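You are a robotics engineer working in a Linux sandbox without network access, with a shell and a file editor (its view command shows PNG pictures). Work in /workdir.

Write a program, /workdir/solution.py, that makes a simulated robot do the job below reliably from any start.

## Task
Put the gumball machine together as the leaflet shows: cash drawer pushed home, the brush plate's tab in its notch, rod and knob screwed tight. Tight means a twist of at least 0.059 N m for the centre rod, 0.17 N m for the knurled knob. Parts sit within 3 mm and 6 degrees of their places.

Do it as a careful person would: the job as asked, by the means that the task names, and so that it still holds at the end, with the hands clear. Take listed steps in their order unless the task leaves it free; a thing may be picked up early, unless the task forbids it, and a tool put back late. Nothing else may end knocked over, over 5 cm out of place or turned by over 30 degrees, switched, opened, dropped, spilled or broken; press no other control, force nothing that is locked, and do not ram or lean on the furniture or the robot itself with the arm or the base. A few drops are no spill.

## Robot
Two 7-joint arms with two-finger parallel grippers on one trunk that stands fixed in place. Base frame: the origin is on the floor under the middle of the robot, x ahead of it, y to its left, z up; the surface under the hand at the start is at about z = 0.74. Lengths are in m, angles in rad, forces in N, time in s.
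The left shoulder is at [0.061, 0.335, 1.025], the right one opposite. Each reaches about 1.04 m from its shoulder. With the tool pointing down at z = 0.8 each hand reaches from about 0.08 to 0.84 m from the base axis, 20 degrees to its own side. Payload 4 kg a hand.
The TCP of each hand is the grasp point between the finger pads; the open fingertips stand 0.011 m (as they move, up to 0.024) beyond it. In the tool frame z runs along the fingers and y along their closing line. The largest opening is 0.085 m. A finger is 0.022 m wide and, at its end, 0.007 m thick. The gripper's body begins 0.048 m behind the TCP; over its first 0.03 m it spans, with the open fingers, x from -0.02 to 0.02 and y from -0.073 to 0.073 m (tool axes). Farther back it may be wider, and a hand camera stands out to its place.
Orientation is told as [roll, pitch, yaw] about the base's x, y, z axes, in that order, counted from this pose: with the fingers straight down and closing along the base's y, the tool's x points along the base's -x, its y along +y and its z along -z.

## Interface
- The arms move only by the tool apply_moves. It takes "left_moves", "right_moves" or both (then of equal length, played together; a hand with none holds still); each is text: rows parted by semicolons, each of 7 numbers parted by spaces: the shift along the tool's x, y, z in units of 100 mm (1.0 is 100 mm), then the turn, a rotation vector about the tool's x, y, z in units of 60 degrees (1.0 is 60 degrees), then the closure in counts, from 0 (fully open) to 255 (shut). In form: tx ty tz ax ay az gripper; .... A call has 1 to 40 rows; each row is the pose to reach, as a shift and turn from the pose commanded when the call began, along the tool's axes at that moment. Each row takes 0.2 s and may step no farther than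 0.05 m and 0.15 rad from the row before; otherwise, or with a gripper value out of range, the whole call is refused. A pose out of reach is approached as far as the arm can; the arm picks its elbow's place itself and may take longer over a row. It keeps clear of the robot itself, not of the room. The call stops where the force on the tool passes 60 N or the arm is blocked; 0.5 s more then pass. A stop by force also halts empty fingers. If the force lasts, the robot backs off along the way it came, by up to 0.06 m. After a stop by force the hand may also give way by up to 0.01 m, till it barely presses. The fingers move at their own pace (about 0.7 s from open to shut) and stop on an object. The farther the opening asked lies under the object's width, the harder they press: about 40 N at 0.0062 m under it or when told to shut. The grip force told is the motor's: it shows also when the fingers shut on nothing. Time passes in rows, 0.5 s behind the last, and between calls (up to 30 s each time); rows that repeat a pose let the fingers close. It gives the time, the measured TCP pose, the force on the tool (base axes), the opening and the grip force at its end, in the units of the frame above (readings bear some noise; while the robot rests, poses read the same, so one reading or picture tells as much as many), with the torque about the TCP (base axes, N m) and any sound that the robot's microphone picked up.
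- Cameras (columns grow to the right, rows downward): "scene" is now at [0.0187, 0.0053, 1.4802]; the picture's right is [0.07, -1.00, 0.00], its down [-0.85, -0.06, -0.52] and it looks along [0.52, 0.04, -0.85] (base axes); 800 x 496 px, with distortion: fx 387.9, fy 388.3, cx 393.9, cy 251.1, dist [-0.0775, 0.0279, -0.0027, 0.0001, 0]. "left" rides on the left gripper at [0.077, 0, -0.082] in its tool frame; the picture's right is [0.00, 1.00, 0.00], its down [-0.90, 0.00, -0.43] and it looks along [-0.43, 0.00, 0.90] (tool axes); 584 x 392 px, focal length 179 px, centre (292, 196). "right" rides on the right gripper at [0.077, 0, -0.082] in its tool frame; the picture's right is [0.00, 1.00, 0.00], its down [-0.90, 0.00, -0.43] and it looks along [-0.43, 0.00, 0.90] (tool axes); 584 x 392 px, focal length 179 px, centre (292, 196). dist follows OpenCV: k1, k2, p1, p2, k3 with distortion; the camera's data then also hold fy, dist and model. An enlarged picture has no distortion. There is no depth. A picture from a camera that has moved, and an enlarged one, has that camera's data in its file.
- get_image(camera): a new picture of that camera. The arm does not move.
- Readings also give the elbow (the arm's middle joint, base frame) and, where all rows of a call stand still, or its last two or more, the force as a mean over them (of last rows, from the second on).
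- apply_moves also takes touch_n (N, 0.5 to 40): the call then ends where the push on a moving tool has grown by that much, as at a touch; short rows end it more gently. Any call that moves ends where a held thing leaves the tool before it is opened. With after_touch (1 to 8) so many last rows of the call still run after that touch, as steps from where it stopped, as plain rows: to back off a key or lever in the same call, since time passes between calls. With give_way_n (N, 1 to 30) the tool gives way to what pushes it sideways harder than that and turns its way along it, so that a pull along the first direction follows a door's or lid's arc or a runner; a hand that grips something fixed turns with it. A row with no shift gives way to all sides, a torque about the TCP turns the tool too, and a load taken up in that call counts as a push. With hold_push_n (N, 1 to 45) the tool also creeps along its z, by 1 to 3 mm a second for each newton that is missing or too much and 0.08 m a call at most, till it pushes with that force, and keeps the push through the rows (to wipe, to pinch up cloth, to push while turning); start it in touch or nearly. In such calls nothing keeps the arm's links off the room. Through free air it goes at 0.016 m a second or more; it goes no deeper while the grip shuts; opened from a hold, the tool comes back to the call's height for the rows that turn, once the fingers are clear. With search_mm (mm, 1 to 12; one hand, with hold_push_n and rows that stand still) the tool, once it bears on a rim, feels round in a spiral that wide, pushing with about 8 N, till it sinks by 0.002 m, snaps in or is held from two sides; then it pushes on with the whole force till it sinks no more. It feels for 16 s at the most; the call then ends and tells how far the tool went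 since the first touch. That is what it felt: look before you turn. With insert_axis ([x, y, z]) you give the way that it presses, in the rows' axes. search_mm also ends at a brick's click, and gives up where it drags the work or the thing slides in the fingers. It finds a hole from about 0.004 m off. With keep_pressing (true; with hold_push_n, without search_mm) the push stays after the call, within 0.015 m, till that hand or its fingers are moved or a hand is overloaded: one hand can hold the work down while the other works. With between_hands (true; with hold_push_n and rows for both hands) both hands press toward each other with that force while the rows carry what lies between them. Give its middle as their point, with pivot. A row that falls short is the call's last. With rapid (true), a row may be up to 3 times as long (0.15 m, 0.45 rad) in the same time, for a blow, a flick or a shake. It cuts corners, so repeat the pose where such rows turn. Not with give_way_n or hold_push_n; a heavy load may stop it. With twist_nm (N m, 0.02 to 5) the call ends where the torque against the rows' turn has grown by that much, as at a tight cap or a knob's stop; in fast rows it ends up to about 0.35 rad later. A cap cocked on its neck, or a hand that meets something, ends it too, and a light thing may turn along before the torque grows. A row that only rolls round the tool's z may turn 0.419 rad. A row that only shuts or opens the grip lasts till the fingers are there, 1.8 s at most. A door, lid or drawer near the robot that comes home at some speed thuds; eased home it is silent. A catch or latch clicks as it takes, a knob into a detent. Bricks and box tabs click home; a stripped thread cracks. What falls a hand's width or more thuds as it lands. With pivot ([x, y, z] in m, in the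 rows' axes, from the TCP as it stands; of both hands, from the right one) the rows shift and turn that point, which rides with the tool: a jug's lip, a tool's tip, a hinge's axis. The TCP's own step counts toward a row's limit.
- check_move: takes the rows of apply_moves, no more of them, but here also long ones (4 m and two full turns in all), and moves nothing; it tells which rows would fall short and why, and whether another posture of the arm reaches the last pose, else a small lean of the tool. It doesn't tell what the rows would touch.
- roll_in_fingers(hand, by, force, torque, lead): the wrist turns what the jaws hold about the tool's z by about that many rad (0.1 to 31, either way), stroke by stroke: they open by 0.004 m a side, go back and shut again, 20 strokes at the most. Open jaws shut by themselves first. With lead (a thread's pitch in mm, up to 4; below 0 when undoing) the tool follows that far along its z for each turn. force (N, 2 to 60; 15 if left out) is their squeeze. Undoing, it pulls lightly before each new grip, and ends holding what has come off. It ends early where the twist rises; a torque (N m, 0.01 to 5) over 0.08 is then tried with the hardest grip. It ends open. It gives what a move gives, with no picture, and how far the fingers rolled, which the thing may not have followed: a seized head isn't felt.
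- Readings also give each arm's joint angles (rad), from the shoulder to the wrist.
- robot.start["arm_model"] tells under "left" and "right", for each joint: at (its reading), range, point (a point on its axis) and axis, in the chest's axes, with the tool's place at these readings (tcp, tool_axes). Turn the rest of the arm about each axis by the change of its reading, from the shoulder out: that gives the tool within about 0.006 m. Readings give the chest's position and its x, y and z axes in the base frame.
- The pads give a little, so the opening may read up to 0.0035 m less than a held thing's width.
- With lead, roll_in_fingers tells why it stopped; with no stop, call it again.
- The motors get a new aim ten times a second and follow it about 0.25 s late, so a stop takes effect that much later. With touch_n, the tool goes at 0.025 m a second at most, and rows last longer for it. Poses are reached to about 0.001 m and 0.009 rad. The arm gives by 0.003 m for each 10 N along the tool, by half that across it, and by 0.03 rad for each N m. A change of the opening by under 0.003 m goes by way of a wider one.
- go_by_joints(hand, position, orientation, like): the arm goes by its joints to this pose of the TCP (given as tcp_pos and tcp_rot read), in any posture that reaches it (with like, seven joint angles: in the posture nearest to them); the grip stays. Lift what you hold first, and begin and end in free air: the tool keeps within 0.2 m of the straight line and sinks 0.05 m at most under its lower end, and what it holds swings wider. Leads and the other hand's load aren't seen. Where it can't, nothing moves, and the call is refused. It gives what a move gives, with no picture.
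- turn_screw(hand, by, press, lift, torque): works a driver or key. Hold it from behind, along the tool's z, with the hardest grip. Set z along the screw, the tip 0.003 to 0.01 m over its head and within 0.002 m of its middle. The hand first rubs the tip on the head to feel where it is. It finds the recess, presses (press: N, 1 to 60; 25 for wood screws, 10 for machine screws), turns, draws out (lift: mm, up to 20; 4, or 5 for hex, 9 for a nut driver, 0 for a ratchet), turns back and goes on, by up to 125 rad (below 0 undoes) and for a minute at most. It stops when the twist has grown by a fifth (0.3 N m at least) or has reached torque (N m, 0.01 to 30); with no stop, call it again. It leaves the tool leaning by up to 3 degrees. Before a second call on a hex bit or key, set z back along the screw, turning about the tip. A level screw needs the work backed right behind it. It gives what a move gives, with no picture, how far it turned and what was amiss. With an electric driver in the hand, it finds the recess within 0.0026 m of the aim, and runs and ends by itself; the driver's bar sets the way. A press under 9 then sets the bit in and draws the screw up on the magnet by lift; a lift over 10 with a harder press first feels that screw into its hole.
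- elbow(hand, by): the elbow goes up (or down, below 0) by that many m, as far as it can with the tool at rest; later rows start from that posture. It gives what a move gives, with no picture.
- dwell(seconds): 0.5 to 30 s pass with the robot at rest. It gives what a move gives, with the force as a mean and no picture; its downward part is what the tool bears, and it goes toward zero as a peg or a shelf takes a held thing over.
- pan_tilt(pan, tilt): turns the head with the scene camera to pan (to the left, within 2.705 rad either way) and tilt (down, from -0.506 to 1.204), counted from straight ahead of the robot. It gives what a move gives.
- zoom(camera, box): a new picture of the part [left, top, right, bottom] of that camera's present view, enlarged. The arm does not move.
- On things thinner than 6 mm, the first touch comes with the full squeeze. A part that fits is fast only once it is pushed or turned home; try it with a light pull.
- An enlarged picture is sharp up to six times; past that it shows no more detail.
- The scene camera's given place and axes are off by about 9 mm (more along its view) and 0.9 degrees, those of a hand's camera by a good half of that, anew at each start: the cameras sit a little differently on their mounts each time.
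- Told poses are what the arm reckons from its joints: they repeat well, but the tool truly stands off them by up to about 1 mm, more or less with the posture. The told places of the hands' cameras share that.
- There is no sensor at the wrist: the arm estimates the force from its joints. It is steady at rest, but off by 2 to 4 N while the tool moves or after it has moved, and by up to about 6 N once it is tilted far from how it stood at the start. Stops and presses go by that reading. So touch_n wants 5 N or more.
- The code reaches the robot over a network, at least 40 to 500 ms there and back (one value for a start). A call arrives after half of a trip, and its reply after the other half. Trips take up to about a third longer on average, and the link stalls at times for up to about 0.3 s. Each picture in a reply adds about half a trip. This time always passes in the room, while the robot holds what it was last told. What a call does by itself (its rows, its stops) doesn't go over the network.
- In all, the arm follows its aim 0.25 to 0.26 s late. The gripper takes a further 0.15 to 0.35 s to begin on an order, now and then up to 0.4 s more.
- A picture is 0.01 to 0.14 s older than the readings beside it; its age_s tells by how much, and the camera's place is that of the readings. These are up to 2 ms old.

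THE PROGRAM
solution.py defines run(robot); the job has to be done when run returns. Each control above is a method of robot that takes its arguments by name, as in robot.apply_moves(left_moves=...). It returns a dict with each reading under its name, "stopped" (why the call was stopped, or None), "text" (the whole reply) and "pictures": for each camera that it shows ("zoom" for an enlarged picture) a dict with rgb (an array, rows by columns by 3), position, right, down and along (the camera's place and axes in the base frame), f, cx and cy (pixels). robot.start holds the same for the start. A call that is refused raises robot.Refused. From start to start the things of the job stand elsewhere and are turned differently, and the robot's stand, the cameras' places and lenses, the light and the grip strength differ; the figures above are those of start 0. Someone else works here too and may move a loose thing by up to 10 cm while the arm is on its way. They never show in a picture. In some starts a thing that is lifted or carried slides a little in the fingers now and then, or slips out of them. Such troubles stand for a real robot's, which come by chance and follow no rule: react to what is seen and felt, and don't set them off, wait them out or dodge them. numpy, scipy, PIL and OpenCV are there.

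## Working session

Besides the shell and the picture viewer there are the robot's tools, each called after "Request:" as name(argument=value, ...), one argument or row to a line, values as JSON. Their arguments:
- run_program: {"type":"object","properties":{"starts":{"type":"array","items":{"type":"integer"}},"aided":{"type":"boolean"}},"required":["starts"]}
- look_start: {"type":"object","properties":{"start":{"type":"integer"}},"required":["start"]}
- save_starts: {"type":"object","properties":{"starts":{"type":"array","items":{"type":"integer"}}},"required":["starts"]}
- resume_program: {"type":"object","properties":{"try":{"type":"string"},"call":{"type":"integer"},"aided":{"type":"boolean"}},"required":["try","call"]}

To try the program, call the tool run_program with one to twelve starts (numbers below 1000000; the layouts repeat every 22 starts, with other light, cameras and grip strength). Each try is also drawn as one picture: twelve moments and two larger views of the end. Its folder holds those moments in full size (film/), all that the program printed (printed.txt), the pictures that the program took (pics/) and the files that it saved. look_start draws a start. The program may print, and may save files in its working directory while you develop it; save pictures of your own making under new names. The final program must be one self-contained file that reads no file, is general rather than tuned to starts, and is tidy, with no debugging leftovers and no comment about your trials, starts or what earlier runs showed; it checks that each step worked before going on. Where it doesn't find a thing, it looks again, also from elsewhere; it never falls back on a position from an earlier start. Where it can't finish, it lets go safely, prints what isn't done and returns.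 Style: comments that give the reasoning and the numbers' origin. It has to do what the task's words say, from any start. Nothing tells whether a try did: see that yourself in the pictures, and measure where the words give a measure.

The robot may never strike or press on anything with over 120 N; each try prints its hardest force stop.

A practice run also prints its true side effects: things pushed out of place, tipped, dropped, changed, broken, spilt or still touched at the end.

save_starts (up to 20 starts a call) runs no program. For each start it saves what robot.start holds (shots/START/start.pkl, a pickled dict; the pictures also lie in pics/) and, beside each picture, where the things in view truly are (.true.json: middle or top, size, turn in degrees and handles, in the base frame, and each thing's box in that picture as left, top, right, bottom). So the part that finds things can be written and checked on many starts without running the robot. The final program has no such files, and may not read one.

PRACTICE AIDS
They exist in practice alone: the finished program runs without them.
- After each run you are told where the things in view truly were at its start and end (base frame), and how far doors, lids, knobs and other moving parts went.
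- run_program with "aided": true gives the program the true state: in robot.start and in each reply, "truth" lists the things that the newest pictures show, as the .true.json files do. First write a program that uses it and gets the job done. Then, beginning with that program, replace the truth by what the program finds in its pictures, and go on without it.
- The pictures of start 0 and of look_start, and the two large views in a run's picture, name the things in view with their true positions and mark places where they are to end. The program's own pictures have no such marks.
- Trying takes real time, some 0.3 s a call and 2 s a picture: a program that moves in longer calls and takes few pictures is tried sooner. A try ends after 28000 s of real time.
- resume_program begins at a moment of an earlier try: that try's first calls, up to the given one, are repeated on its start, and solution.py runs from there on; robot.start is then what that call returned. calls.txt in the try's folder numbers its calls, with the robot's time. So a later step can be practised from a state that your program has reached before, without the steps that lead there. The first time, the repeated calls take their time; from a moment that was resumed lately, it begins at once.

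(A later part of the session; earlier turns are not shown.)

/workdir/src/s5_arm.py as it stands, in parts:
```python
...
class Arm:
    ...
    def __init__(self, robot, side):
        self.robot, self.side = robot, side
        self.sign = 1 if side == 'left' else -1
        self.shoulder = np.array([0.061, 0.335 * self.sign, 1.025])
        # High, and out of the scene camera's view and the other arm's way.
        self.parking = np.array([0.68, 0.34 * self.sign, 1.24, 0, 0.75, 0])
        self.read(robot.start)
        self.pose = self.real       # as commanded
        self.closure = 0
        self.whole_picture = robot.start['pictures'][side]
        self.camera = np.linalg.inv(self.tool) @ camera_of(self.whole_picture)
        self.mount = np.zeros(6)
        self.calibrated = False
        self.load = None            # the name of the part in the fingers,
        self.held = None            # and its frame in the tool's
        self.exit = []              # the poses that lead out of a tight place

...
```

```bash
            top = CELLS[Table(View(whole, camera_of(whole), self.scene_mount), {}).top > 0]
            top = top[norm(top[:, :2], axis=1) < 1.05]
            self.scene_box = zoom_box(whole, camera_of(whole), np.r_[top - 0.03 * UP, top + 0.1 * UP])
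        picture = self.robot.zoom(camera='scene', box=self.scene_box)['pictures']['zoom']
        return View(picture, camera_of(picture), self.scene_mount)

    def chart(self, view):
        table = Table(view, self.things)
        table.room -= self.doubt
        self.planner = Planner(self.arms, table)

    def guesses(self, view, name, least):
        """The frames where this view shows the thing at least so well, the best first."""
        view.hide(without(self.things, name, *(self.mounted if name == 'body' else ['rod'] * (name == 'block'))))
        return [pose for match, pose in candidates(view, name, self.planner.table) if match > least
                and not any(name == other and apart(pose, place) < 0.015 for other, place in self.mistaken)][:3]

    def survey(self):
        """Looks over the table. What is new or has moved is then inspected by a hand."""
        view = self.scene_view()
        self.chart(view)
        known, news = dict(self.things), {}
        for name in SEARCH:
            shape, least = SHAPES[name], LIKELY
            if name in self.mounted:
                continue
            if name in self.things:
                view.focus(self.things[name], self.things)
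                match = view.match(shape, settle_on(view, shape, self.things[name], 0.003 + self.doubt))[0]
                if match > SURE:
                    continue
                least = max(LIKELY, match + 0.1)
            news[name] = self.guesses(view, name, least)
            if news[name]:
                self.note(name, news[name][0])
        if any(news.values()):
            self.chart(view)
        for name, poses in news.items():
            if not any(self.inspect(name, pose) for pose in poses):
                if name in known:
                    self.note(name, known[name])
                else:
                    self.things.pop(name, None)
                    self.hunt(name)

    def inspect(self, name, guess):
        """Has a hand look at the thing from above. Returns whether it is there."""
        shape, span = SHAPES[name], 0.012 + self.doubt
        plan = self.planner.lookout(put(guess, shape.height * UP), self.things)
        if plan:
            self.go(plan.arm, plan.grip)
            view = plan.arm.view(surroundings(shape, guess, span))
            view.focus(guess, without(self.things, name))
            pose = settle_on(view, shape, guess, span, np.inf)
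            if shape.twins[0] > 1:
                pose = settle_on(view, shape, best_twin([view], shape, pose), 0.004)
            if view.match(shape, pose)[0] > SURE:
                self.note(name, pose)
                self.close_ups[name] = (plan.arm, view)
                return True
        self.mistaken.append((name, guess))
        return False

    def hunt(self, name):
        """Goes over the table with the hand cameras, for a thing that the head doesn't see."""
        spots = CELLS[::50, ::50][self.planner.table.top[::50, ::50] > -0.04]
        # What the head can't see is most likely behind the body.
        behind = self.things['body'][:3, 3] * [1.15, 1.15, 1] if 'body' in self.things else spots.mean(axis=0)
        for spot in sorted(spots, key=lambda spot: norm(spot - behind)):
            plan = self.planner.lookout(spot, self.things)
            if plan:
                self.go(plan.arm, plan.grip)
                view = plan.arm.view(spot + corners(-0.15, 0.15, -0.15, 0.15, 0, 0))
                if any(self.inspect(name, pose) for pose in self.guesses(view, name, LIKELY)):
                    return
        self.mistaken.clear()
        raise Setback(f'the {name} is not to be found')

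    def calibrate(self, arm):
        """Measures the mount of a hand's camera: only the true one lets views from all round
        agree on where a part stands."""
        def poses_for(name):
            top = put(self.things[name], SHAPES[name].height * UP)
            azimuth = arm.azimuth(top)
            poses = [shifted(look_pose(top, azimuth + turn, tilt, height), side * unit(azimuth + np.pi / 2))
                     for turn, tilt, height, side in ROUND]
            return [pose for pose in map(arm.in_reach, poses)
                    if self.planner.price(arm, [pose], hand_lumps(0.085), self.things) < 0.25 + abs(pose[4])]

        def merit(name):
            return len(poses_for(name)) - 8 * abs(norm(self.things[name][:2, 3] - arm.shoulder[:2]) - 0.52)

        name = max(('body', 'wheel', 'ring', 'drawer', 'lid', 'plate'), key=merit)
        shape, part, views, seen = SHAPES[name], self.things[name], [], []
        for pose in poses_for(name):
            self.go(arm, pose)
            views.append(arm.view(surroundings(shape, part, 0.02)))
            views[-1].focus(part, self.things)
            seen.append(settle_on(views[-1], shape, part, 0.021, lift=0.012))
            if views[-1].match(shape, seen[-1])[0] < SURE:
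                raise Setback(f'the {name} is no longer where it was', name)
        mount, freedom = arm.mount, np.r_[SLIDE, TURN[:shape.period > 0]] * [MM, MM, MM, 0.02, 0.02, 0.02]

        def misses(x):
            for view in views:
                view.remount(mount + x[:6] * MOUNT_UNITS)
            return [view.misses(moved(part, x[6:] @ freedom), edges) for view, edges in zip(views, snapped)]

        for tolerance in (5, 0.5, 0.25):
            snapped = [view.snap(shape, pose, 0.8 * MM) for view, pose in zip(views, seen)]
            x = solve(lambda x: np.concatenate(misses(x)), 6 + len(freedom), tolerance)
            worst = max(np.median(abs(miss)) if len(miss) else np.inf for miss in misses(x))
            mount, part = mount + x[:6] * MOUNT_UNITS, moved(part, x[6:] @ freedom)
            seen = [view.fit(shape, part, np.r_[SLIDE, LIFT], (1.5, 0.8)) for view in views]
        if len(views) < 4 or worst > 0.6:
            raise Setback(f'the views of the {arm.side} camera disagree', name)
        arm.mount, arm.calibrated = mount, True
        self.close_ups[name] = (arm, views[-1])
        for name, (other, view) in self.close_ups.items():
            if other is arm and name in self.things:
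                view.remount(mount)
                self.note(name, settle_on(view, SHAPES[name], self.things[name], 0.015))

    def calibrate_scene(self):
        """Measures the mount of the scene camera on the things that the hands have measured."""
        view, pairs = self.scene_view(), []
        for name in SEARCH:
            view.hide({})
            seen = settle_on(view, SHAPES[name], self.things[name], self.doubt)
            if view.match(SHAPES[name], seen)[0] > SURE:
                pairs.append((self.things[name], view.snap(SHAPES[name], seen, 2 * MM)))
        if len(pairs) < 4:
            raise Setback('the head sees too few of the parts')

        def misses(x):
            view.remount(self.scene_mount + x * MOUNT_UNITS)
            # The weight keeps the pull toward the told mount in proportion to the hands' errors.
            return 0.1 * np.concatenate([view.misses(pose, edges) for pose, edges in pairs])

        for tolerance in (2, 0.3, 0.1):
            self.scene_mount = self.scene_mount + solve(misses, 6, tolerance) * MOUNT_UNITS
        self.doubt = 0.0
EOF
cat > src/s8_job.py <<'EOF'


# ---------------------------------------------------------------- the job

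BASE = dict(ring='globe', lid='rod', knob='lid')    # what a part is lined up with, if not the body
RUN_UP = dict(globe=0.014, ring=0.018)              # from this height on, a part may meet something
# The twists to screw to: well over the 0.059 and 0.17 N m asked, since the arm only estimates them.
TWIST = dict(rod=0.12, knob=0.26)
TOUCH = 6           # N; the estimated force wanders by 2 to 4
DEEP = 0.0015       # a part that stops within this of its seat's height is down
SETBACKS = 14       # so many failed steps are made up for


class Job(Scout):
    """Handles the parts."""

    def __init__(self, robot):
        super().__init__(robot)
        self.done = []          # the parts that are checked to be home
        self.origins = {}       # name: where it was last picked up off the machine
        self.prepared = False

    # ------------------------------------------------------------ picking up and setting down

    def grasp(self, name, plan):
        """Closes the fingers on a thing, after a last look at it."""
        arm, shape, grip, known = plan.arm, SHAPES[name], GRIPS[name], self.things[name]
        arm.set_fingers(grip.opening)
        self.go(arm, backed(plan.grip, BACK))
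        view = arm.view(surroundings(shape, known, 0.012))
        view.focus(known, self.things)
        part = settle_on(view, shape, known, 0.009, np.inf if name == 'rod' else 0.2)
        if view.match(shape, part)[0] < SURE:
            raise Setback(f'the {name} is no longer where it was', name)
        self.note(name, part)
        turn = wrap(yaw_of(part) - yaw_of(known), shape.period) if grip.headings else 0
        pose = grip_pose(name, part, plan.grip[3] + turn, plan.grip[4])
        arm.aim(backed(pose, 0.02 + (shape.height - grip.low) / np.cos(pose[4])))
        arm.exit = [backed(pose, BACK)]
        if arm.move(arm.pose + pose - arm.real, speed=0.025, touch=TOUCH + 2):
            raise Setback(f'the fingers met something at the {name}', name)
        arm.set_fingers(0)
        if abs(arm.opening - grip.width) > 0.0035:
            raise Setback(f'the fingers missed the {name}', name)
        arm.load, arm.held = name, np.linalg.inv(arm.tool) @ part

    def pick(self, name, plan):
        """Grasps a part and lifts it clear."""
        arm = plan.arm
        self.grasp(name, plan)
        part, rise = self.things[name], RAISE
        if name in self.mounted:
            self.mounted.remove(name)
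            rise = TABLE + HOVER[name] - part[2, 3]
        else:
            self.origins[name] = part
        arm.exit = [shifted(arm.pose, rise * UP)]
        arm.leave()

    def look_in_hand(self, arm):
        """Measures how the part sits in the fingers. As a rule it has only been pushed to their
        middle. If it has slid, that was along the pads or about their closing line."""
        name, shape = arm.load, SHAPES[arm.load]
        view = arm.view(surroundings(shape, arm.tool @ arm.held, 0.008))
        before, (forward, across, down) = arm.tool @ arm.held, arm.tool[:3, :3].T
        level = np.r_[SLIDE, TURN[:shape.period > 0]]
        steady = view.fit(shape, before, level)
        pads = put(before, np.array(GRIPS[name].point))
        turned = [frame(pads, spin(angle * across)) @ frame(-pads, np.eye(3)) @ before for angle in steps(0.5, 0.05)]
        shifts = np.array([x * forward + z * down for x, z in product(steps(0.012, 0.0015), repeat=2)])
        slid = max((view.fit(shape, start, np.r_[level, LIFT, [np.r_[0, 0, 0, across]]])
                    for start in (steady, view.search(shape, turned, shifts, 0.0015))),
                   key=lambda pose: view.evidence(shape, pose))
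        part = slid if view.evidence(shape, slid) > 1.1 * view.evidence(shape, steady) + 3 else steady
        if view.match(shape, part)[0] < LIKELY:
            raise Setback(f'the {name} does not show in the fingers')
        arm.held = np.linalg.inv(arm.tool) @ part

    def lower(self, arm, goal, run_up):
        """Lowers the held part to this frame by touch. Returns how far it stays above it."""
        arm.aim(shifted(arm.pose_for(goal, arm.held), run_up * UP))
        arm.move(shifted(arm.pose, -(run_up + 0.002) * UP), speed=0.012, touch=TOUCH)
        return (arm.tool @ arm.held)[2, 3] - goal[2, 3]

    def let_go(self, arm):
        """Opens the fingers and draws them back."""
        name = arm.load
        arm.release(GRIPS[name].opening)
        arm.exit = [backed(arm.pose, BACK)]
        arm.leave()

    def set_down(self, arm, goal):
        name = arm.load
        self.go(arm, shifted(arm.pose_for(goal, arm.held), RAISE * UP))
        try:
            self.look_in_hand(arm)
        except Setback:
            pass        # it is set down by touch all the same
        self.lower(arm, goal, 0.022)
        self.note(name, goal)
        self.let_go(arm)

    def set_aside(self, name, lanes, site):
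        plan = self.planner.aside(name, self.things, lanes, site)
        if not plan:
            raise Setback(f'no hand can take the {name} to a free place', name)
        self.pick(name, plan)
        self.set_down(plan.arm, plan.goal)

    def slide_body(self, site):
        """Draws the body over the table by its post."""
        body = self.things['body']
        shift = site[:3, 3] - body[:3, 3]
        plans = []
        for plan in self.planner.grips('body', body, self.things):
            poses = [shifted(plan.grip, shift / 2), shifted(plan.grip, shift), backed(shifted(plan.grip, shift), BACK)]
            plans.append(plan._replace(cost=plan.cost + self.planner.price(
                plan.arm, poses, hand_lumps(GRIPS['body'].opening), without(self.things, 'body'))))
        plan = cheapest(plan for plan in plans if plan.cost < np.inf)
        if not plan:
            raise Setback('no hand can move the body', 'body')
        arm = plan.arm
        self.grasp('body', plan)
        arm.exit = []
        arm.move(shifted(arm.pose, site[:3, 3] - self.things['body'][:3, 3]), speed=0.04)
        self.note('body', site)
        self.let_go(arm)
        if not self.inspect('body', site):
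            raise Setback('the body has not arrived', 'body')

    def prepare(self):
        """Brings the body where the hands can work on it, and clears the drawer's way."""
        site, lanes, blockers = self.planner.site(self.things)
        self.prepared = not blockers and apart(site, self.things['body']) < MM
        for name in blockers:
            self.set_aside(name, lanes, site)
            self.survey()
        if apart(site, self.things['body']) > 0.015:
            self.slide_body(site)

    # ------------------------------------------------------------ mounting

    def sight(self, arm, name):
        """Measures what the part goes onto. Returns the body's frame, centred on that."""
        base = BASE.get(name, 'body')
        shape, known = MOUNTED[base], self.things[base]
        view = arm.view(surroundings(shape, known, 0.008))
        view.focus(known, without(self.things, arm.load))
        if arm.load and arm.load != 'globe':
            view.hidden |= view.outline(arm.tool @ arm.held, SHAPES[arm.load].solids)
        seen = settle_on(view, shape, known, 0.006, np.inf if base == 'rod' else 0.06)
        if view.match(shape, seen)[0] < LIKELY:
            raise Setback('the machine is no longer where it was', 'body')
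        if base == 'body':
            self.note('body', seen)
        return upright(seen[:2, 3], yaw_of(self.things['body']))

    def feel_down(self, arm, name, seat):
        """Works a part down that has stopped on an edge. Returns how far it stays above its seat."""
        if name == 'plate':     # its tab has about a degree of play in the notch
            swings = [arm.pose + [0, 0, 0, turn, 0, 0] for turn in (0, -0.06, 0.06, 0)]
            arm.press([pose for a, b in zip(swings, swings[1:]) for pose in between(a, b, 1, 0.015)], 4)
        if (arm.tool @ arm.held)[2, 3] - seat[2, 3] > DEEP:
            arm.press([arm.pose] * 2, 6, search_mm=3)
        return (arm.tool @ arm.held)[2, 3] - seat[2, 3]

    def put_on(self, name, plan):
        """Lowers the held part over the machine's axis till it is seated, or bears on its thread."""
        arm, yaw = plan.arm, yaw_of(plan.goal) - yaw_of(self.things['body'])
        self.pick(name, plan)
        for _ in range(3):
            hover = arm.pose_for(seat_of(name, self.things['body'], HOVER[name], yaw=yaw), arm.held)
            self.go(arm, self.planner.sighting(arm, hover, self.things))
            self.look_in_hand(arm)
            if name == 'knob' and not self.coaxial(arm):
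                raise Setback('the knob sits askew in the fingers')
            base = self.sight(arm, name)
            hover = arm.pose_for(seat_of(name, base, HOVER[name], yaw=yaw), arm.held)
            seat = seat_of(name, base, SEAT[name] + THREAD.get(name, 0), yaw=yaw)
            arm.move(shifted(hover, max(arm.pose[2] - hover[2], 0) * UP), hover, speed=0.08)
            arm.exit = [hover]
            short = self.lower(arm, seat, RUN_UP.get(name, hover[2] - arm.pose_for(seat, arm.held)[2]))
            if short > DEEP and name != 'ring':     # the ring would only tip over the globe's neck
                short = self.feel_down(arm, name, seat)
            if short < DEEP:
                self.things[name] = seat
                self.mounted.append(name)
                return
            arm.leave()
        raise Setback(f'the {name} does not go down')

    @staticmethod
    def coaxial(arm):
        """Whether the held part would run true when the wrist turns."""
        return norm(put(arm.held, np.array(GRIPS[arm.load].point))[:2]) < 0.0012 and arm.held[2, 2] < -np.cos(0.03)

    def check(self, arm, name):
        """Makes sure, with a picture from just over it, that a part sits level on its seat."""
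        shape, seat = MOUNTED[name], self.things[name]
        view = arm.view(surroundings(shape, seat, 0.01))
        view.focus(seat, self.things)
        level = settle_on(view, shape, seat, 0.003, np.inf if name == 'rod' else 0.1)
        free = view.fit(shape, level, np.r_[SLIDE, LIFT, LEAN, TURN[:shape.period > 0]])
        askew = lean_of(free) > 0.045 or free[2, 3] - seat[2, 3] > 0.002
        if view.match(shape, level)[0] < SURE or askew and view.evidence(shape, free) > 1.1 * view.evidence(shape, level):
            raise Setback(f'the {name} does not sit right')
        self.things[name] = level

    def screw(self, arm, name):
        """Turns a part home with the fingers. It is tight when the twist is reached twice, and
        the second time without turning further."""
        arm.exit = [shifted(arm.pose, BACK * UP)]
        left, was_tight = 2 * np.pi * (THREAD[name] + 0.004) / PITCH, False
        for _ in range(12):
            rolled, tight = arm.roll(3 if was_tight else 14, TWIST[name])
            if tight and was_tight and abs(rolled) < 0.2:
                arm.release(GRIPS[name].opening)
                arm.leave()
                self.things[name] = seat_of(name, upright(arm.pose[:2]))
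                return
            left, was_tight = left - abs(rolled), tight
            if left < 0:
                break
        raise Setback(f'the {name} does not get tight')

    def regrip(self, name):
        """Takes hold of a part that stands on its thread, from straight above."""
        plan = self.planner.screwing(name, self.things)
        if not plan:
            raise Setback(f'no hand can turn the {name}', 'body')
        self.grasp(name, plan)
        return plan.arm

    def put_drawer_in(self, plan):
        """Lands the drawer's end on the plinth's lip, and slides it in as far as the hand can."""
        arm, name = plan.arm, 'drawer'
        self.pick(name, plan)
        for lift in (0.0005, 0.0015, -0.0005):      # the slot is 2.4 mm higher than the drawer
            clear = arm.pose_for(seat_of(name, self.things['body'], HOVER[name], DRAWER_CLEAR), arm.held)
            self.go(arm, shifted(clear, 0.05 * UP))
            self.look_in_hand(arm)
            body = self.sight(arm, name)
            clear, over, lip, inside = (
                arm.pose_for(seat_of(name, body, height, out), arm.held)
                for height, out in ((HOVER[name], DRAWER_CLEAR), (HOVER[name], DRAWER_LIP),
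                                    (SEAT[name] + lift, DRAWER_LIP), (SEAT[name] + lift, DRAWER_IN)))
            arm.move(clear, over, speed=0.06)
            arm.aim(lip, speed=0.02)
            arm.exit = [arm.pose, clear]
            arm.move(arm.pose + inside - lip, speed=0.02, touch=TOUCH + 2)
            if norm((arm.real - inside)[:2]) < 0.008:
                self.things[name] = seat_of(name, body, out=DRAWER_IN)
                self.mounted.append(name)
                self.let_go(arm)
                return
            arm.leave()
        raise Setback('the drawer does not go in')

    def drawer_gap(self, arm):
        """How far the drawer stands out, from a picture of it and the body."""
        body = self.things['body']
        front = MOUNTED['drawer']
        view = arm.view(np.r_[surroundings(SHAPES['body'], body, 0.005),
                              put(seat_of('drawer', body, out=DRAWER_IN + 0.01), front.hull)])
        body = settle_on(view, SHAPES['body'], body, 0.006, 0.06)
        home = seat_of('drawer', body)
        drawer = view.search(front, [home], np.arange(-0.003, 0.045, MM)[:, None] * home[:3, 0], MM)
        drawer = view.fit(front, drawer, SLIDE)
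        if min(view.match(SHAPES['body'], body)[0], view.match(front, drawer)[0]) < LIKELY:
            raise Setback('the drawer does not show in the body', 'body')
        self.note('body', body)
        self.things['drawer'] = drawer
        return (drawer - home)[:3, 3] @ home[:3, 0]

    def push_drawer_home(self):
        """Pushes the drawer's handle with shut fingertips, till a picture shows no gap."""
        plan = self.planner.pushing(self.things)
        if not plan:
            raise Setback('no hand can push the drawer', 'body')
        arm, planned = plan.arm, self.things['body']
        lookout = self.planner.lookout(put(planned, np.array([0.07, 0, 0.03])), self.things, [arm])
        for beyond in (0.0005, 0.0015, 0.003, None):
            arm.set_fingers(0.085)
            self.go(arm, lookout.grip)
            gap = self.drawer_gap(arm)
            if gap < MM:
                return
            if beyond is None:
                raise Setback('the drawer does not go home')
            out = self.things['body'][:3, 0]
            end = pose_of(self.things['body'] @ np.linalg.inv(planned) @ tool_frame(plan.grip), plan.grip[3])
            start = shifted(end, (gap + 0.008) * out)
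            arm.set_fingers(0)
            self.go(arm, shifted(start, 0.06 * UP))
            arm.exit = [arm.pose]
            if arm.move(start, speed=0.025, touch=TOUCH + 2):
                raise Setback('the fingers met something before the drawer', 'body')
            arm.exit = [start, *arm.exit]
            arm.aim(start)
            arm.move(shifted(arm.pose, -(gap + 0.008 + beyond) * out), speed=0.012, touch=TOUCH + 3)
            arm.leave()

    def mount(self, name):
        """Takes the next step with this part."""
        if name != 'drawer' or name not in self.mounted:
            plan = self.planner.direct(name, self.things[name], self.things)
            if not plan:
                return self.set_aside(name, np.zeros((0, 5)), self.things['body'])
        if name == 'drawer':
            if name not in self.mounted:
                self.put_drawer_in(plan)
            self.push_drawer_home()
        else:
            arm = plan.arm
            self.put_on(name, plan)
            if name not in THREAD:
                self.let_go(arm)
            else:
                if not self.coaxial(arm):
                    self.let_go(arm)
                    arm = self.regrip(name)
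                self.screw(arm, name)
            self.check(arm, name)
        self.done.append(name)

    # ------------------------------------------------------------ the whole

    def step(self):
        self.survey()
        if self.doubt:
            for arm in self.arms:
                if not arm.calibrated:
                    self.calibrate(arm)
            self.calibrate_scene()
        elif not self.prepared:
            self.prepare()
        else:
            self.mount(ORDER[len(self.done)])

    def free_hands(self):
        """Backs out, and sets down what is held."""
        for arm in self.arms:
            if arm.load == 'body':
                self.let_go(arm)
            elif arm.load:
                arm.leave()
                self.set_down(arm, self.origins[arm.load])
            elif arm.exit:
                arm.set_fingers(min(arm.opening + 0.012, 0.085))
                arm.leave()

    def work(self):
        setbacks = 0
        for _ in range(40 + SETBACKS):
            try:
                self.free_hands()
                if len(self.done) == len(ORDER):
                    return self.park()
                self.step()
            except (Setback, self.robot.Refused) as setback:
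                print(f'Trying again: {setback}.')
                setbacks += 1
                if setbacks > SETBACKS:
                    break
                lost = getattr(setback, 'lost', None)
                if lost not in self.mounted:
                    self.things.pop(lost, None)
        raise GiveUp('too many steps have failed')


def run(robot):
    job = Job(robot)
    try:
        job.work()
        print('The gumball machine is put together.')
    except GiveUp as reason:
        print(f'Giving up: {reason}. Not done: {", ".join(ORDER[len(job.done):])}.')
        try:
            job.free_hands()
            job.park()
        except (Setback, robot.Refused) as setback:
            print(f'The hands could not be cleared: {setback}.')
EOF
python3 - <<'EOF'
def sub(f,a,b,n=1):
    s=open(f).read(); assert s.count(a)>=1,(f,a); open(f,'w').write(s.replace(a,b,n))
f='/workdir/src/s6_plan.py'
sub(f,"def lookout(self, point, things):","def lookout(self, point, things, arms=None):")
sub(f,"in product(self.arms, (0.25, 0, 0.5","in product(arms or self.arms, (0.25, 0, 0.5")
sub(f,"""    def screwing(""","""    def sighting(self, arm, hover, things):
        \"\"\"A pose near the hovering one, from which the camera sees past the held part.\"\"\"
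        lumps, others = laden(arm.load, arm.held), without(things, arm.load)
        poses = [shifted(hover, rise * UP - back * unit(hover[3]))
                 for back, rise in product((0.045, 0.025), (0.005, 0.04))]
        return next((pose for pose in poses if self.price(arm, [pose], lumps, others) < np.inf), hover)

    def screwing(""")
EOF
cat > dev/hook.py <<'EOF'


# ======== DEV HOOK
import time as _t, pickle as _p, traceback as _tb
np.set_printoptions(precision=1, suppress=True, linewidth=200)
_TR = {}; _LOG = []; _S = dict(n=0, clock=0, t0=_t.time())
def _tpose(t):
    n = t['name'].split()[-1]; y = np.radians(t['yaw']); c = np.array(t['centre'])
    c = c + {'body': .006, 'plate': .0027}.get(n, 0) * unit(y + np.pi / 2)
    return upright(c, y, t['foot_top_z'][0])
def _err(name, pose):
    t = _TR.get(name)
    if not t: return ''
    T = _tpose(t); per = SHAPES[name].period
    return 'err %s%s tt%s' % ((pose - T)[:3, 3] * 1000, ' y%.1f' % np.degrees(wrap(yaw_of(pose) - yaw_of(T), per)) if per else '', t.get('tilt'))
def _say(*a): print('[%d %.0fs]' % (_S['n'], _S['clock']), *a)
class _Robot:
    def __init__(s, r): s.r = r; s.start = r.start; s.Refused = r.Refused
    def __getattr__(s, k):
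        def call(**kw):
            rep = getattr(s.r, k)(**kw); _S['n'] += 1; _S['clock'] = rep.get('clock', _S['clock']); _S['rep'] = rep
            for t in rep.get('truth') or []: _TR[t['name'].split()[-1]] = t
            snd = [l for l in rep['text'].split('\n') if 'sound' in l.lower() or 'microphone' in l.lower()]
            if snd or rep.get('stopped') and 'touch' not in rep['stopped'] and 'twist' not in rep['stopped']: _say('  !', k, rep.get('stopped'), snd)
            if k == 'zoom':
                pic = rep['pictures']['zoom']; _S['pic'] = _S['n']
                _LOG.append(dict(n=_S['n'], cam=kw['camera'], truth=rep.get('truth'), pic={**{a: b for a, b in pic.items() if a != 'rgb'}}))
            return rep
        return call
def _wrap(cls, name, after=None, before=None):
    old = getattr(cls, name)
    def new(self, *a, **k):
        if before: before(self, *a, **k)
        r = old(self, *a, **k)
        if after: after(self, r, *a, **k)
        return r
    setattr(cls, name, new)
def _viewed(arm, v, pts):
    _LOG[-1].update(told=v.told, mount=arm.mount.copy(), tool=arm.tool.copy(), opening=arm.opening, load=arm.load, held=arm.held, things=dict(_S['job'].things), why=_tb.extract_stack()[-3].name)
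_wrap(Arm, 'view', _viewed)
def _matched(v, r, shape, pose):
    why = _tb.extract_stack()[-3].name
    if why in ('candidates', 'survey', 'calibrate_scene'): return
    name = [n for d in (SHAPES, MOUNTED) for n, s in d.items() if s is shape][0]
    _LOG[-1].setdefault('fits', []).append((name, shape is not SHAPES[name], pose))
    if why != 'calibrate' or r[0] < .5: _say(' ', why, name, 'm %.2f/%.2f' % r, 'lean %.1f' % np.degrees(lean_of(pose)), _err(name, pose))
_wrap(View, 'match', _matched)
_wrap(Job, 'calibrate', lambda j, r, arm: _say('calibrated', arm.side, arm.mount * 1000))
_wrap(Job, 'calibrate_scene', lambda j, r: _say('scene', j.scene_mount * 1000, '|', ' '.join('%s %s' % (n, _err(n, T)[4:].split(' tt')[0]) for n, T in j.things.items())))
_wrap(Job, 'grasp', lambda j, r, n, p: _say('  opening %.1f' % (p.arm.opening * 1000)), lambda j, n, p: _say('GRASP', n, p.arm.side, 'h %.2f t %.2f cost %.2f' % (p.grip[3], p.grip[4], p.cost)))
_wrap(Job, 'lower', lambda j, r, arm, g, u: _say('  lowered short %.1f' % (r * 1000), 'off', ((arm.tool @ arm.held) - g)[:2, 3] * 1000, 'F', np.array(_S['rep'][arm.side + '_ft_force'])))
_wrap(Job, 'feel_down', lambda j, r, arm, n, s: _say('  felt short %.1f' % (r * 1000), 'off', ((arm.tool @ arm.held) - s)[:2, 3] * 1000))
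_wrap(Job, 'drawer_gap', lambda j, r, arm: _say('  gap %.1f' % (r * 1000)))
_wrap(Job, 'set_aside', None, lambda j, n, l, s: _say('ASIDE', n))
_wrap(Job, 'slide_body', None, lambda j, s: _say('SLIDE', (s - j.things['body'])[:2, 3] * 1000))
_wrap(Job, 'hunt', None, lambda j, n: _say('HUNT', n))
_wrap(Arm, 'roll', lambda a, r, *x: _say('  rolled', r, 'z %.1f' % ((a.real[2] - TABLE) * 1000)))
_wrap(Arm, 'aim', lambda a, r, g, **k: _say('  aim left', (g - a.real) * 1000, 'corr', (a.pose - g) * 1000) if _S.get('aim') else None)
_wrap(Job, '__init__', lambda j, r, rb: _S.update(job=j))
_run = run
def run(robot):
    _S['aim'] = True
    try: _run(_Robot(robot))
    except Exception: print(_tb.format_exc())
    _p.dump(_LOG, open('log.pkl', 'wb'))
    _say('END real %.0fs cpu %.0fs' % (_t.time() - _S['t0'], _t.process_time()))
EOF
cat > dev/mk.sh <<'EOF'
#!/bin/sh
cd /workdir; cat src/s?_*.py > solution.py; [ "$1" = final ] || cat dev/hook.py $1 >> solution.py; python3 -m pyflakes solution.py 2>/dev/null; python3 -c "import solution"; wc -l solution.py
EOF
chmod +x dev/mk.sh; dev/mk.sh; python3 dev/t4.py 10; python3 - <<'EOF'
exec(open('/workdir/dev/vt.py').read())
maps=pickle.load(open('/workdir/dev/maps.pkl','rb'))
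print([[round(float(lookup(m[0].room,np.array([.68,y,0]))),2) for y in (.34,-.34)] for m in maps])
EOF
```

```text
1811 solution.py
10 body [ 0.657 -0.05 ] yaw 38 shift [-0.1  -0.06] ['lid'] 1.5s
    aside lid left cost 0.14 grip [ 0.53 -0.13  0.78 -0.78  0.  ] goal [ 0.4  -0.16] 0.2s
    body grips 135 right
    aside plate left cost 0.91 grip [0.83 0.21 0.77 0.38 0.3 ] goal [0.66 0.1 ] 0.3s
    aside globe left cost 2.04 grip [ 0.9  -0.01  0.86 -0.39  0.75] goal [ 0.54 -0.4 ] 0.4s
[[0.16, 0.12], [0.23, 0.03], [0.11, 0.09], [0.13, 0.04], [0.15, 0.1], [0.21, 0.09], [0.18, 0.09], [0.19, 0.02], [0.2, 0.0], [0.15, 0.08], [-0.01, 0.06], [0.16, 0.08]]
```

```bash
cd /workdir; sed -i 's/np.array(\[0.68, 0.34 \* self.sign, 1.24, 0, 0.75, 0\])/np.array([0.67, 0.32 * self.sign, 1.24, 0, 0.7, 0])/' src/s5_arm.py; dev/mk.sh
```

```text
1811 solution.py
```

Request:
run_program(
  starts=[9],
  aided=true,
)

```text
start 9: the program ran to its end; ended at 1584 s after 680 calls; force stops 0; side effects: none; picture: runs/019_start9/film.png
truly, at the start (base frame, m): gumball machine body middle [0.518, 0.087, 0.797], turned -110.0 degrees; cash drawer middle [0.565, -0.241, 0.752], turned 133.0 degrees; dispensing wheel middle [0.531, 0.247, 0.753], turned 89.0 degrees; brush plate middle [0.464, 0.35, 0.747], turned 92.0 degrees; machine globe middle [0.692, 0.161, 0.796], turned 96.0 degrees; top ring middle [0.711, -0.026, 0.746], turned 88.0 degrees; machine lid middle [0.704, -0.266, 0.753], turned 155.0 degrees; centre rod middle [0.59, -0.058, 0.819], turned -120.0 degrees; knurled knob middle [0.753, -0.134, 0.749], turned -145.0 degrees; peg block middle [0.59, -0.058, 0.753], turned -120.0 degrees
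truly, at the end (base frame, m): gumball machine body middle [0.518, 0.087, 0.797], turned -110.0 degrees; cash drawer middle [0.515, 0.062, 0.764], turned -110.0 degrees; dispensing wheel middle [0.524, 0.085, 0.831], turned 71.0 degrees; brush plate middle [0.521, 0.086, 0.836], turned -110.0 degrees; machine globe middle [0.523, 0.085, 0.89], turned 83.0 degrees; top ring middle [0.523, 0.086, 0.944], turned 89.0 degrees; machine lid middle [0.524, 0.085, 0.958], turned 174.0 degrees; centre rod middle [0.523, 0.085, 0.912], turned -106.0 degrees; knurled knob middle [0.75, -0.162, 0.749], turned -152.0 degrees; gumball refill carton middle [0.88, -0.315, 0.89], turned -91.0 degrees; toffee carton middle [0.88, 0.425, 0.89], turned -93.0 degrees
ht h 0.25 t 0.00 cost 0.00
[589 1400s]   grasp knob m 0.61/1.00 lean 0.0 err [-0.4 -1.1  0. ] tt0
[592 1404s]   aim left [ 0.2 -0.8 -0.8  6.5 -7.   0. ] corr [ 0.9  0.6 -0.1 -5.   6.  -4. ]
[594 1408s]   opening 24.0
[598 1416s]   look_in_hand knob m 0.50/0.69 lean 4.8 err [-4.2 -4.4 -3.6] tt0
Trying again: the knob sits askew in the fingers.
[601 1424s]   look_in_hand knob m 0.58/0.69 lean 0.2 err [-4.4 -1.8 -3.7] tt5
[604 1428s]   aim left [-0.2  0.5  0.6  0.1 -1.7  7. ] corr [ 1.3 -0.5 -0.7 -0.5  3.6 -5. ]
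[605 1431s]   lowered short -3.0 off [ 0.1 -1. ] F [ 1.7  0.6 -0.4]
[609 1440s] GRASP knob right h 0.25 t 0.00 cost 0.00
[613 1448s]   grasp knob m 0.62/1.00 lean 0.0 err [-0.3 -0.7  0. ] tt0
[616 1452s]   aim left [-0.1  0.2  0.4  2.2 -0.  -2. ] corr [ 0.7 -0.1 -0.7  4.4 -0.  -4. ]
[618 1457s]   opening 24.0
[622 1465s]   look_in_hand knob m 0.46/0.73 lean 4.9 err [-3.5 -4.1 -3.6] tt0
Trying again: the knob sits askew in the fingers.
[625 1472s]   look_in_hand knob m 0.55/0.72 lean 0.2 err [-4.3 -1.9 -2.9] tt5
[628 1476s]   aim left [-0.3 -0.3 -0.3  5.5  1.8  6. ] corr [ 1.3  0.2 -0.2 -1.7 -0.5 -6. ]
[629 1480s]   lowered short -1.4 off [ 0.8 -0.1] F [ 0.7 -1.4  0.6]
[633 1488s] GRASP knob right h 0.25 t 0.00 cost 0.00
[637 1496s]   grasp knob m 0.61/1.00 lean 0.0 err [-1.1 -0.6  0. ] tt0
[640 1500s]   aim left [-0.4  0.3 -0.8  0.9  0.  -2. ] corr [ 1.3 -0.3 -0.2  1.9 -0.  -4. ]
[642 1504s]   opening 24.0
[646 1513s]   look_in_hand knob m 0.48/0.69 lean 4.9 err [-3.7 -4.3 -3.8] tt1
Trying again: the knob sits askew in the fingers.
[649 1520s]   look_in_hand knob m 0.56/0.69 lean 0.4 err [-4.9 -1.2 -3.3] tt5
[652 1524s]   aim left [ 0.4  0.2 -0.6 -5.2 -1.9  4. ] corr [ 0.5 -0.3 -0.2  5.   3.1 -3. ]
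[653 1528s]   lowered short -1.7 off [-0.2 -0.2] F [ 1.   0.1 -0.5]
[657 1536s] GRASP knob right h 0.25 t 0.00 cost 0.00
[661 1544s]   grasp knob m 0.63/1.00 lean 0.0 err [-0.7 -1.   0. ] tt0
[664 1548s]   aim left [ 0.3 -0.3  0.  -6.1  2.  -2. ] corr [ 0.5  0.5 -0.5  5.8  4.  -2. ]
[666 1553s]   opening 24.0
[670 1561s]   look_in_hand knob m 0.47/0.69 lean 4.9 err [-3.6 -3.7 -4. ] tt0
Trying again: the knob sits askew in the fingers.
Giving up: too many steps have failed. Not done: knob.
[673 1568s]   look_in_hand knob m 0.57/0.71 lean 0.1 err [-3.9 -1.2 -3.5] tt5
[676 1573s]   aim left [-0.4  0.3 -0.4  6.9 -0.6 -2. ] corr [ 0.8 -0.   0.1 -4.2 -1.3 -4. ]
[677 1576s]   lowered short -1.7 off [-0.1 -0.3] F [ 1.1 -0.1 -0.9]
[680 1584s] END real 2007s cpu 40s
```

```bash
cd /workdir; head -170 runs/019_start9/printed.txt | cut -c1-220
```

```text
[10 30s]   inspect body m 0.40/1.00 lean 0.0 err [0.2 3.4 0. ] y89.7 tt0
[10 30s] HUNT body
[25 60s]   inspect body m 0.44/1.00 lean 0.0 err [-0.2  2.6  0. ] y-0.4 tt0
[28 65s]   inspect block m 0.65/1.00 lean 0.0 err [2.3 0.9 0. ] y0.2 tt0
[32 76s]   inspect lid m 0.75/1.00 lean 0.0 err [-1.2  0.1  0. ] tt0
[35 83s]   inspect wheel m 0.86/1.00 lean 0.0 err [-1.4 -1.1  0. ] tt0
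[38 89s]   inspect drawer m 0.56/1.00 lean 0.0 err [ 13.2 -16.2   0. ] y-179.7 tt0
[41 95s]   inspect ring m 0.69/1.00 lean 0.0 err [-1.9 -0.9  0. ] tt0
[44 100s]   inspect plate m 0.80/1.00 lean 0.0 err [-0.9 -1.7  0. ] y0.3 tt0
[48 113s]   inspect globe m 0.41/1.00 lean 0.0 err [2.4 3.  0. ] tt0
[52 123s]   inspect knob m 0.71/1.00 lean 0.0 err [-2.5 -0.7  0. ] tt0
[72 175s] calibrated left [ 3.  -1.9  5.2 -3.5 -8.8 -3. ]
[76 189s]   calibrate body m 0.46/1.00 lean 0.0 err [-1.6 -0.9  0.7] y0.1 tt0
[92 229s] calibrated right [-1.3 -1.6 -2.5 -2.8  5.8  4.4]
[94 237s] scene [  3.9   2.3 -11.9  -4.3   0.7  16. ] | rod [1.9 1.5 0. ] y0.3 block [1.9 1.5 0. ] y0.3 lid [-0.3 -0.1  0. ] wheel [-0.2 -0.5  0. ] drawer [ 16.2 -18.8   0. ] y180.0 ring [-0.7 -0.7  0. ] plate [ 0. -1.  
[98 247s]   inspect drawer m 0.82/1.00 lean 0.0 err [1.5 0.9 0. ] y-0.0 tt0
[100 255s] GRASP drawer right h -0.82 t 0.00 cost 0.37
[104 264s]   grasp drawer m 0.87/1.00 lean 0.0 err [-1.1 -0.4  0. ] y0.1 tt0
[107 268s]   aim left [-0.  -0.2 -0.1 -0.6 -5.   3. ] corr [ 0.2  0.4 -0.  -1.2  4.  -2. ]
[109 273s]   opening 14.1
[113 283s]   look_in_hand drawer m 0.83/0.76 lean 0.3 err [-0.6 -1.1  0.1] y0.3 tt0
[115 285s]   sight body m 0.77/0.19 lean 0.0 err [-1.2 -2.1  0. ] y-0.5 tt0
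[119 292s]   aim left [-0.1  0.3 -0.5 -5.3 -4.  -7. ] corr [-0.3 -0.5  0.6  4.3  3.   2. ]
[127 312s]   drawer_gap body m 0.56/1.00 lean 0.0 err [0.7 1.  0. ] y0.2 tt0
[127 312s]   drawer_gap drawer m 0.70/1.00 lean 0.0 err [0.6 0.7 0. ] y0.2 tt0
[127 312s]   gap 27.3
[133 327s]   aim left [ 0.3 -0.1  0.3 -1.7  2.  -2. ] corr [-0.6 -0.7  0.3  1.5  1.   2. ]
[139 341s]   drawer_gap body m 0.60/0.99 lean 0.0 err [0.6 0.7 0. ] y-0.2 tt0
[139 341s]   drawer_gap drawer m 0.62/1.00 lean 0.0 err [0.9 0.8 0. ] y-0.2 tt0
[139 341s]   gap 0.1
[141 347s] GRASP wheel left h -0.19 t 0.00 cost 0.00
[145 356s]   grasp wheel m 0.90/1.00 lean 0.0 err [0.7 1.3 0. ] tt0
[148 361s]   aim left [-0.4 -0.4  1.   0.5  2.  -7. ] corr [ 0.1  0.4 -0.6  1.   2.   4. ]
[150 364s]   opening 23.7
[154 371s]   look_in_hand wheel m 0.68/0.73 lean 0.3 err [ 1.6  0.5 -0. ] tt0
[156 373s]   sight body m 0.77/0.78 lean 0.0 err [0.9 1.  0. ] y-0.7 tt0
[160 379s]   aim left [-0.  -0.5  0.4  6.5 -2.  -2. ] corr [-0.3  0.2 -0.6 -1.   0.   3. ]
[161 383s]   lowered short 0.1 off [-0.   0.1] F [-1.4  0.4  2.8]
[165 388s]   check wheel m 0.85/1.00 lean 0.0 err [0.4 1.3 0. ] tt0
[167 394s] GRASP plate left h 1.61 t 0.00 cost 0.23
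[171 403s]   grasp plate m 0.86/1.00 lean 0.0 err [0.5 1.3 0. ] y0.1 tt0
[174 408s]   aim left [-0.2  0.1 -0.3 -4.2  2.  -2. ] corr [-0.1  0.2 -0.3 -2.3 -1.  -0. ]
Trying again: the fingers missed the plate.
[183 430s]   inspect plate m 0.87/1.00 lean 0.0 err [-0.4 -1.4  0. ] y-0.0 tt0
[183 430s] GRASP plate left h -1.52 t 0.00 cost 0.23
[188 446s]   grasp plate m 0.87/1.00 lean 0.0 err [0.1 0.5 0. ] y0.1 tt0
[191 450s]   aim left [-0.3  0.2 -0.3 -4.3  3.  -7. ] corr [-0.4 -0.1 -0.4  0.4 -1.   5. ]
[193 454s]   opening 31.2
[198 467s]   look_in_hand plate m 0.68/0.73 lean 0.1 err [0.5 1.1 0.1] y-0.1 tt0
[200 468s]   sight body m 0.66/0.81 lean 0.0 err [0.2 0.9 0. ] y-0.4 tt0
[204 474s]   aim left [-0.5 -0.4 -1.  -3.6 -2.   1. ] corr [ 0.3  0.7  0.3  1.8 -3.  -0. ]
[205 478s]   lowered short 0.2 off [0.5 0.3] F [-1.   0.3  4.7]
[209 483s]   check plate m 0.69/1.00 lean 0.0 err [0.3 0.9 0. ] y0.0 tt0
[211 489s] GRASP rod right h 0.53 t 0.00 cost 0.00
[215 497s]   grasp rod m 0.77/1.00 lean 0.0 err [-0.3 -0.4  0. ] y0.8 tt0
[218 502s]   aim left [-0.3 -0.4 -0.4  4.3 -3.   2. ] corr [-0.3 -0.4  0.6 -0.4  1.   0. ]
[220 507s]   opening 12.0
[224 514s]   look_in_hand rod m 0.65/0.57 lean 0.2 err [-0.6 -1.2  0.4] y-1.9 tt0
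[226 516s]   sight body m 0.75/0.98 lean 0.0 err [-0.8 -1.1  0. ] y-0.4 tt0
[230 522s]   aim left [ 0.5  0.3 -0.6  4.8 -1.1  9. ] corr [-0.8 -0.2  0.8 -1.4  2.7 -3. ]
[231 524s]   lowered short 0.4 off [0.4 0.7] F [1.7 1.4 2. ]
[232 585s]   rolled (13.998, False) z 206.0
[233 645s]   rolled (13.998, False) z 204.8
[234 706s]   rolled (9.617, True) z 203.5
[235 718s]   rolled (0.035, True) z 203.5
[239 722s]   check rod m 0.85/1.00 lean 0.0 err [ 0.2 -0.7  0. ] y0.1 tt0
[241 728s] GRASP globe left h -0.27 t 0.00 cost 0.00
[245 735s]   grasp globe m 0.61/1.00 lean 0.0 err [0.9 0.8 0. ] tt0
[248 740s]   aim left [ 0.7  0.  -0.4 -7.3 -6.   2. ] corr [-0.9 -0.2 -0.6  3.3  1.  -1. ]
[250 744s]   opening 51.2
[254 753s]   look_in_hand globe m 0.61/0.75 lean 0.2 err [-0.4  0.9  0. ] tt0
[256 755s]   sight body m 0.62/1.00 lean 0.0 err [0.1 1.1 0. ] y-0.1 tt0
[260 762s]   aim left [-0.   0.  -0.5 -2.8 -2.   7. ] corr [-0.5 -0.1  0.2  3.4  2.  -5. ]
[261 764s]   lowered short 0.0 off [-0.3 -0.7] F [-1.1 -0.8  2.4]
[265 769s]   check globe m 0.56/1.00 lean 0.0 err [0.9 0.6 0. ] tt0
[267 774s] GRASP ring left h -0.51 t 0.15 cost 0.30
[271 783s]   grasp ring m 0.81/1.00 lean 0.0 err [1.3 0.8 0. ] tt0
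[274 788s]   aim left [ 0.2  0.2 -0.1 -0.6  5.   2. ] corr [-0.5 -0.6  0.2  0.1 -4.  -6. ]
[276 792s]   opening 59.2
[280 801s]   look_in_hand ring m 0.74/0.91 lean 0.3 err [ 0.7  0.3 -0.6] tt0
[282 803s]   sight globe m 0.59/0.92 lean 0.0 err [1.2 0.6 0. ] tt0
[286 809s]   aim left [ 0.5  0.3 -0.2 -3.6  2.  -5. ] corr [-0.2  0.2 -0.   0.3 -2.  -3. ]
[287 812s]   lowered short 0.0 off [0.  0.8] F [-2.  -0.2  3.9]
[291 816s]   check ring m 0.67/1.00 lean 0.0 err [ 0.1  0.6 -0.5] tt0
[293 821s] GRASP lid right h 0.41 t 0.00 cost 0.00
[297 830s]   grasp lid m 0.86/1.00 lean 0.0 err [-0.3 -0.4  0. ] tt0
[300 834s]   aim left [ 0.7 -0.8  0.3 -4.9  4.   7. ] corr [ 0.6  0.7  0.2  6.3 -0.  -4. ]
[302 838s]   opening 22.1
[306 848s]   look_in_hand lid m 0.78/0.78 lean 0.1 err [-0.2 -0.7  0.4] tt0
[308 849s]   sight rod m 0.63/1.00 lean 0.0 err [ 0.  -0.8  0. ] y0.0 tt0
[311 854s]   aim left [-0.1  0.  -0.1  1.5  0.  -1. ] corr [ 0.   0.  -0.6  1.5  0.  -1. ]
[312 859s]   lowered short 0.1 off [0.4 0.1] F [0.4 1.2 2.6]
[316 864s]   check lid m 0.81/1.00 lean 0.0 err [-0.5 -0.8  0. ] tt0
[318 869s] ASIDE knob
[318 869s] GRASP knob right h 0.28 t 0.15 cost 0.38
[322 878s]   grasp knob m 0.59/1.00 lean 0.0 err [-0.9 -0.4  0. ] tt0
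[325 882s]   aim left [-0.3  0.4 -0.2 -5.6 -5.   0. ] corr [ 1.   0.5  0.2  4.5  6.  -4. ]
[327 886s]   opening 24.3
[331 891s]   look_in_hand knob m 0.51/0.76 lean 3.0 err [-3.3 -1.3 -2.9] tt0
[334 895s]   aim left [ 0.4  0.5 -0.1 -2.3  1.6 -6.9] corr [ 0.4  0.  -0.3  2.   3.3  3. ]
[335 898s]   lowered short -1.9 off [-0.4 -0.2] F [ 2.  -0.1  0.1]
[339 906s] GRASP knob right h 0.25 t 0.00 cost 0.00
[343 914s]   grasp knob m 0.62/1.00 lean 0.0 err [-1.  -1.2  0. ] tt0
[346 919s]   aim left [-0.9  0.1 -0.3 -7.2 -2.  -3. ] corr [ 1.4  0.1 -0.1  5.5 -0.   1. ]
[348 923s]   opening 24.3
[352 931s]   look_in_hand knob m 0.45/0.72 lean 5.0 err [-3.5 -4.1 -3.6] tt0
Trying again: the knob sits askew in the fingers.
[355 938s]   look_in_hand knob m 0.56/0.72 lean 0.2 err [-4.4 -1.2 -2.5] tt5
[358 942s]   aim left [ 0.  -0.2 -1.   0.3 -3.1 -3. ] corr [ 1.1 -0.2  0.4  0.9  4.9  1. ]
[359 945s]   lowered short -1.4 off [-0.  -0.3] F [ 1.6 -1.1 -0.3]
[363 954s] GRASP knob right h 0.25 t 0.00 cost 0.00
[367 962s]   grasp knob m 0.63/1.00 lean 0.0 err [-0.6 -0.9  0. ] tt0
[370 966s]   aim left [-0.3 -0.6 -0.4 -3.9 -3.  -7. ] corr [1.1 0.3 0.2 1.3 5.  4. ]
[372 970s]   opening 24.0
[376 978s]   look_in_hand knob m 0.46/0.72 lean 4.8 err [-3.9 -4.8 -4.3] tt0
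Trying again: the knob sits askew in the fingers.
[379 985s]   look_in_hand knob m 0.58/0.72 lean 0.2 err [-4.9 -2.  -3.6] tt5
[382 989s]   aim left [-0.9 -0.2 -0.5  1.   1.5 -4. ] corr [1.1 0.2 0.1 1.4 6.1 2. ]
[383 992s]   lowered short -2.0 off [ 0.8 -0.1] F [1.2 0.5 0.6]
[390 1007s]   inspect knob m 0.61/1.00 lean 0.0 err [-0.8 -0.2  0. ] tt0
[390 1007s] GRASP knob right h 0.25 t 0.00 cost 0.00
[394 1012s]   grasp knob m 0.61/1.00 lean 0.0 err [-0.7 -0.3  0. ] tt0
[397 1017s]   aim left [-0.1  0.5  0.1  7.5 -5.   0. ] corr [ 0.5  0.   0.2 -2.9  6.  -4. ]
[399 1021s]   opening 24.0
[403 1029s]   look_in_hand knob m 0.46/0.72 lean 5.0 err [-4.1 -4.6 -3.7] tt0
Trying again: the knob sits askew in the fingers.
[406 1036s]   look_in_hand knob m 0.57/0.73 lean 0.2 err [-4.3 -1.6 -3.8] tt5
[409 1040s]   aim left [ 0.4 -0.4 -0.5  7.8 -1.4  4. ] corr [ 0.6 -0.1  0.1 -2.9 -0.8 -2. ]
[410 1044s]   lowered short -2.4 off [-0.6  0.1] F [ 1.1  0.7 -0.8]
[417 1058s]   inspect knob m 0.65/1.00 lean 0.0 err [-0.5 -0.9  0. ] tt0
[417 1058s] GRASP knob right h 0.25 t 0.00 cost 0.00
[421 1064s]   grasp knob m 0.61/1.00 lean 0.0 err [-0.4 -0.9  0. ] tt0
[424 1068s]   aim left [-0.2 -0.4 -0.6  1.9  2.  -2. ] corr [ 1.   0.5  0.6  3.7  4.  -4. ]
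[426 1073s]   opening 24.0
[430 1081s]   look_in_hand knob m 0.46/0.70 lean 4.8 err [-3.4 -4.5 -4. ] tt0
Trying again: the knob sits askew in the fingers.
[433 1088s]   look_in_hand knob m 0.57/0.70 lean 0.2 err [-4.9 -1.9 -3.6] tt5
[436 1092s]   aim left [-0.   0.2 -0.6  5.7  3.3  6. ] corr [ 1.  -0.2  0.5 -3.4  2.6 -6. ]
[437 1095s]   lowered short -1.6 off [ 0.1 -0.5] F [ 2.3  0.4 -1.4]
[441 1104s] GRASP knob right h 0.25 t 0.00 cost 0.00
[445 1112s]   grasp knob m 0.59/1.00 lean 0.0 err [-0.5 -1.1  0. ] tt0
[448 1116s]   aim left [-0.3 -0.2  0.4  5.7  7.  -2. ] corr [ 1.2 -0.1 -0.3 -2.5 -4.   1. ]
[450 1120s]   opening 24.0
[454 1128s]   look_in_hand knob m 0.47/0.70 lean 4.8 err [-4.1 -3.7 -4. ] tt0
Trying again: the knob sits askew in the fingers.
[457 1135s]   look_in_hand knob m 0.58/0.70 lean 0.1 err [-4.7 -1.4 -2.8] tt5
[460 1140s]   aim left [ 0.  -1.   0.4  6.9  1.9 -2. ] corr [ 1.1  0.5 -0.2 -4.2  1.8 -4. ]
[461 1143s]   lowered short -1.7 off [0.6 0.9] F [0.2 0.7 0.6]
[465 1151s] GRASP knob right h 0.25 t 0.00 cost 0.00
[469 1159s]   grasp knob m 0.61/1.00 lean 0.0 err [-0.2 -1.   0. ] tt0
[472 1164s]   aim left [ 0.4  0.8  0.8 -1.5  2.  -3. ] corr [ 0.8 -0.7 -0.6 -3.   4.  -4. ]
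[474 1168s]   opening 24.0
[478 1176s]   look_in_hand knob m 0.49/0.70 lean 4.7 err [-4.  -3.9 -4.4] tt0
Trying again: the knob sits askew in the fingers.
[481 1183s]   look_in_hand knob m 0.59/0.70 lean 0.2 err [-3.9 -1.8 -3.6] tt5
[484 1187s]   aim left [-0.3 -0.1 -0.5  2.3 -5.9 -7. ] corr [ 1.1 -0.4 -0.  -3.8  5.1  1.9]
[485 1190s]   lowered short -2.1 off [0.2 0.3] F [1.  0.2 0.4]
[489 1199s] GRASP knob right h 0.25 t 0.00 cost 0.00
[493 1207s]   grasp knob m 0.60/1.00 lean 0.0 err [-0.1 -0.9  0. ] tt0
[496 1212s]   aim left [-0.  -0.5 -0.5 -4.3  7.  -2. ] corr [ 0.8 -0.1 -0.1  1.4 -4.  -0. ]
[498 1216s]   opening 24.0
[502 1224s]   look_in_hand knob m 0.47/0.69 lean 4.9 err [-3.5 -3.6 -3.3] tt1
Trying again: the knob sits askew in the fingers.
[505 1231s]   look_in_hand knob m 0.58/0.69 lean 0.2 err [-3.7 -1.7 -2.7] tt5
[508 1235s]   aim left [-0.  -0.7  0.7  0.3 -1.1  7. ] corr [ 1.1  0.3 -0.7  3.7 -0.2 -6. ]
[509 1238s]   lowered short -2.6 off [-0.1  0.4] F [ 1.1 -0.9  0.3]
[513 1247s] GRASP knob right h 0.25 t 0.00 cost 0.00
[517 1255s]   grasp knob m 0.61/1.00 lean 0.0 err [-1.1 -0.5  0. ] tt0
[520 1259s]   aim left [ 0.   0.  -0.5 -2.6 -2.   2. ] corr [ 1.2  0.2 -0.2  3.8 -2.  -5. ]
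[522 1264s]   opening 24.0
```

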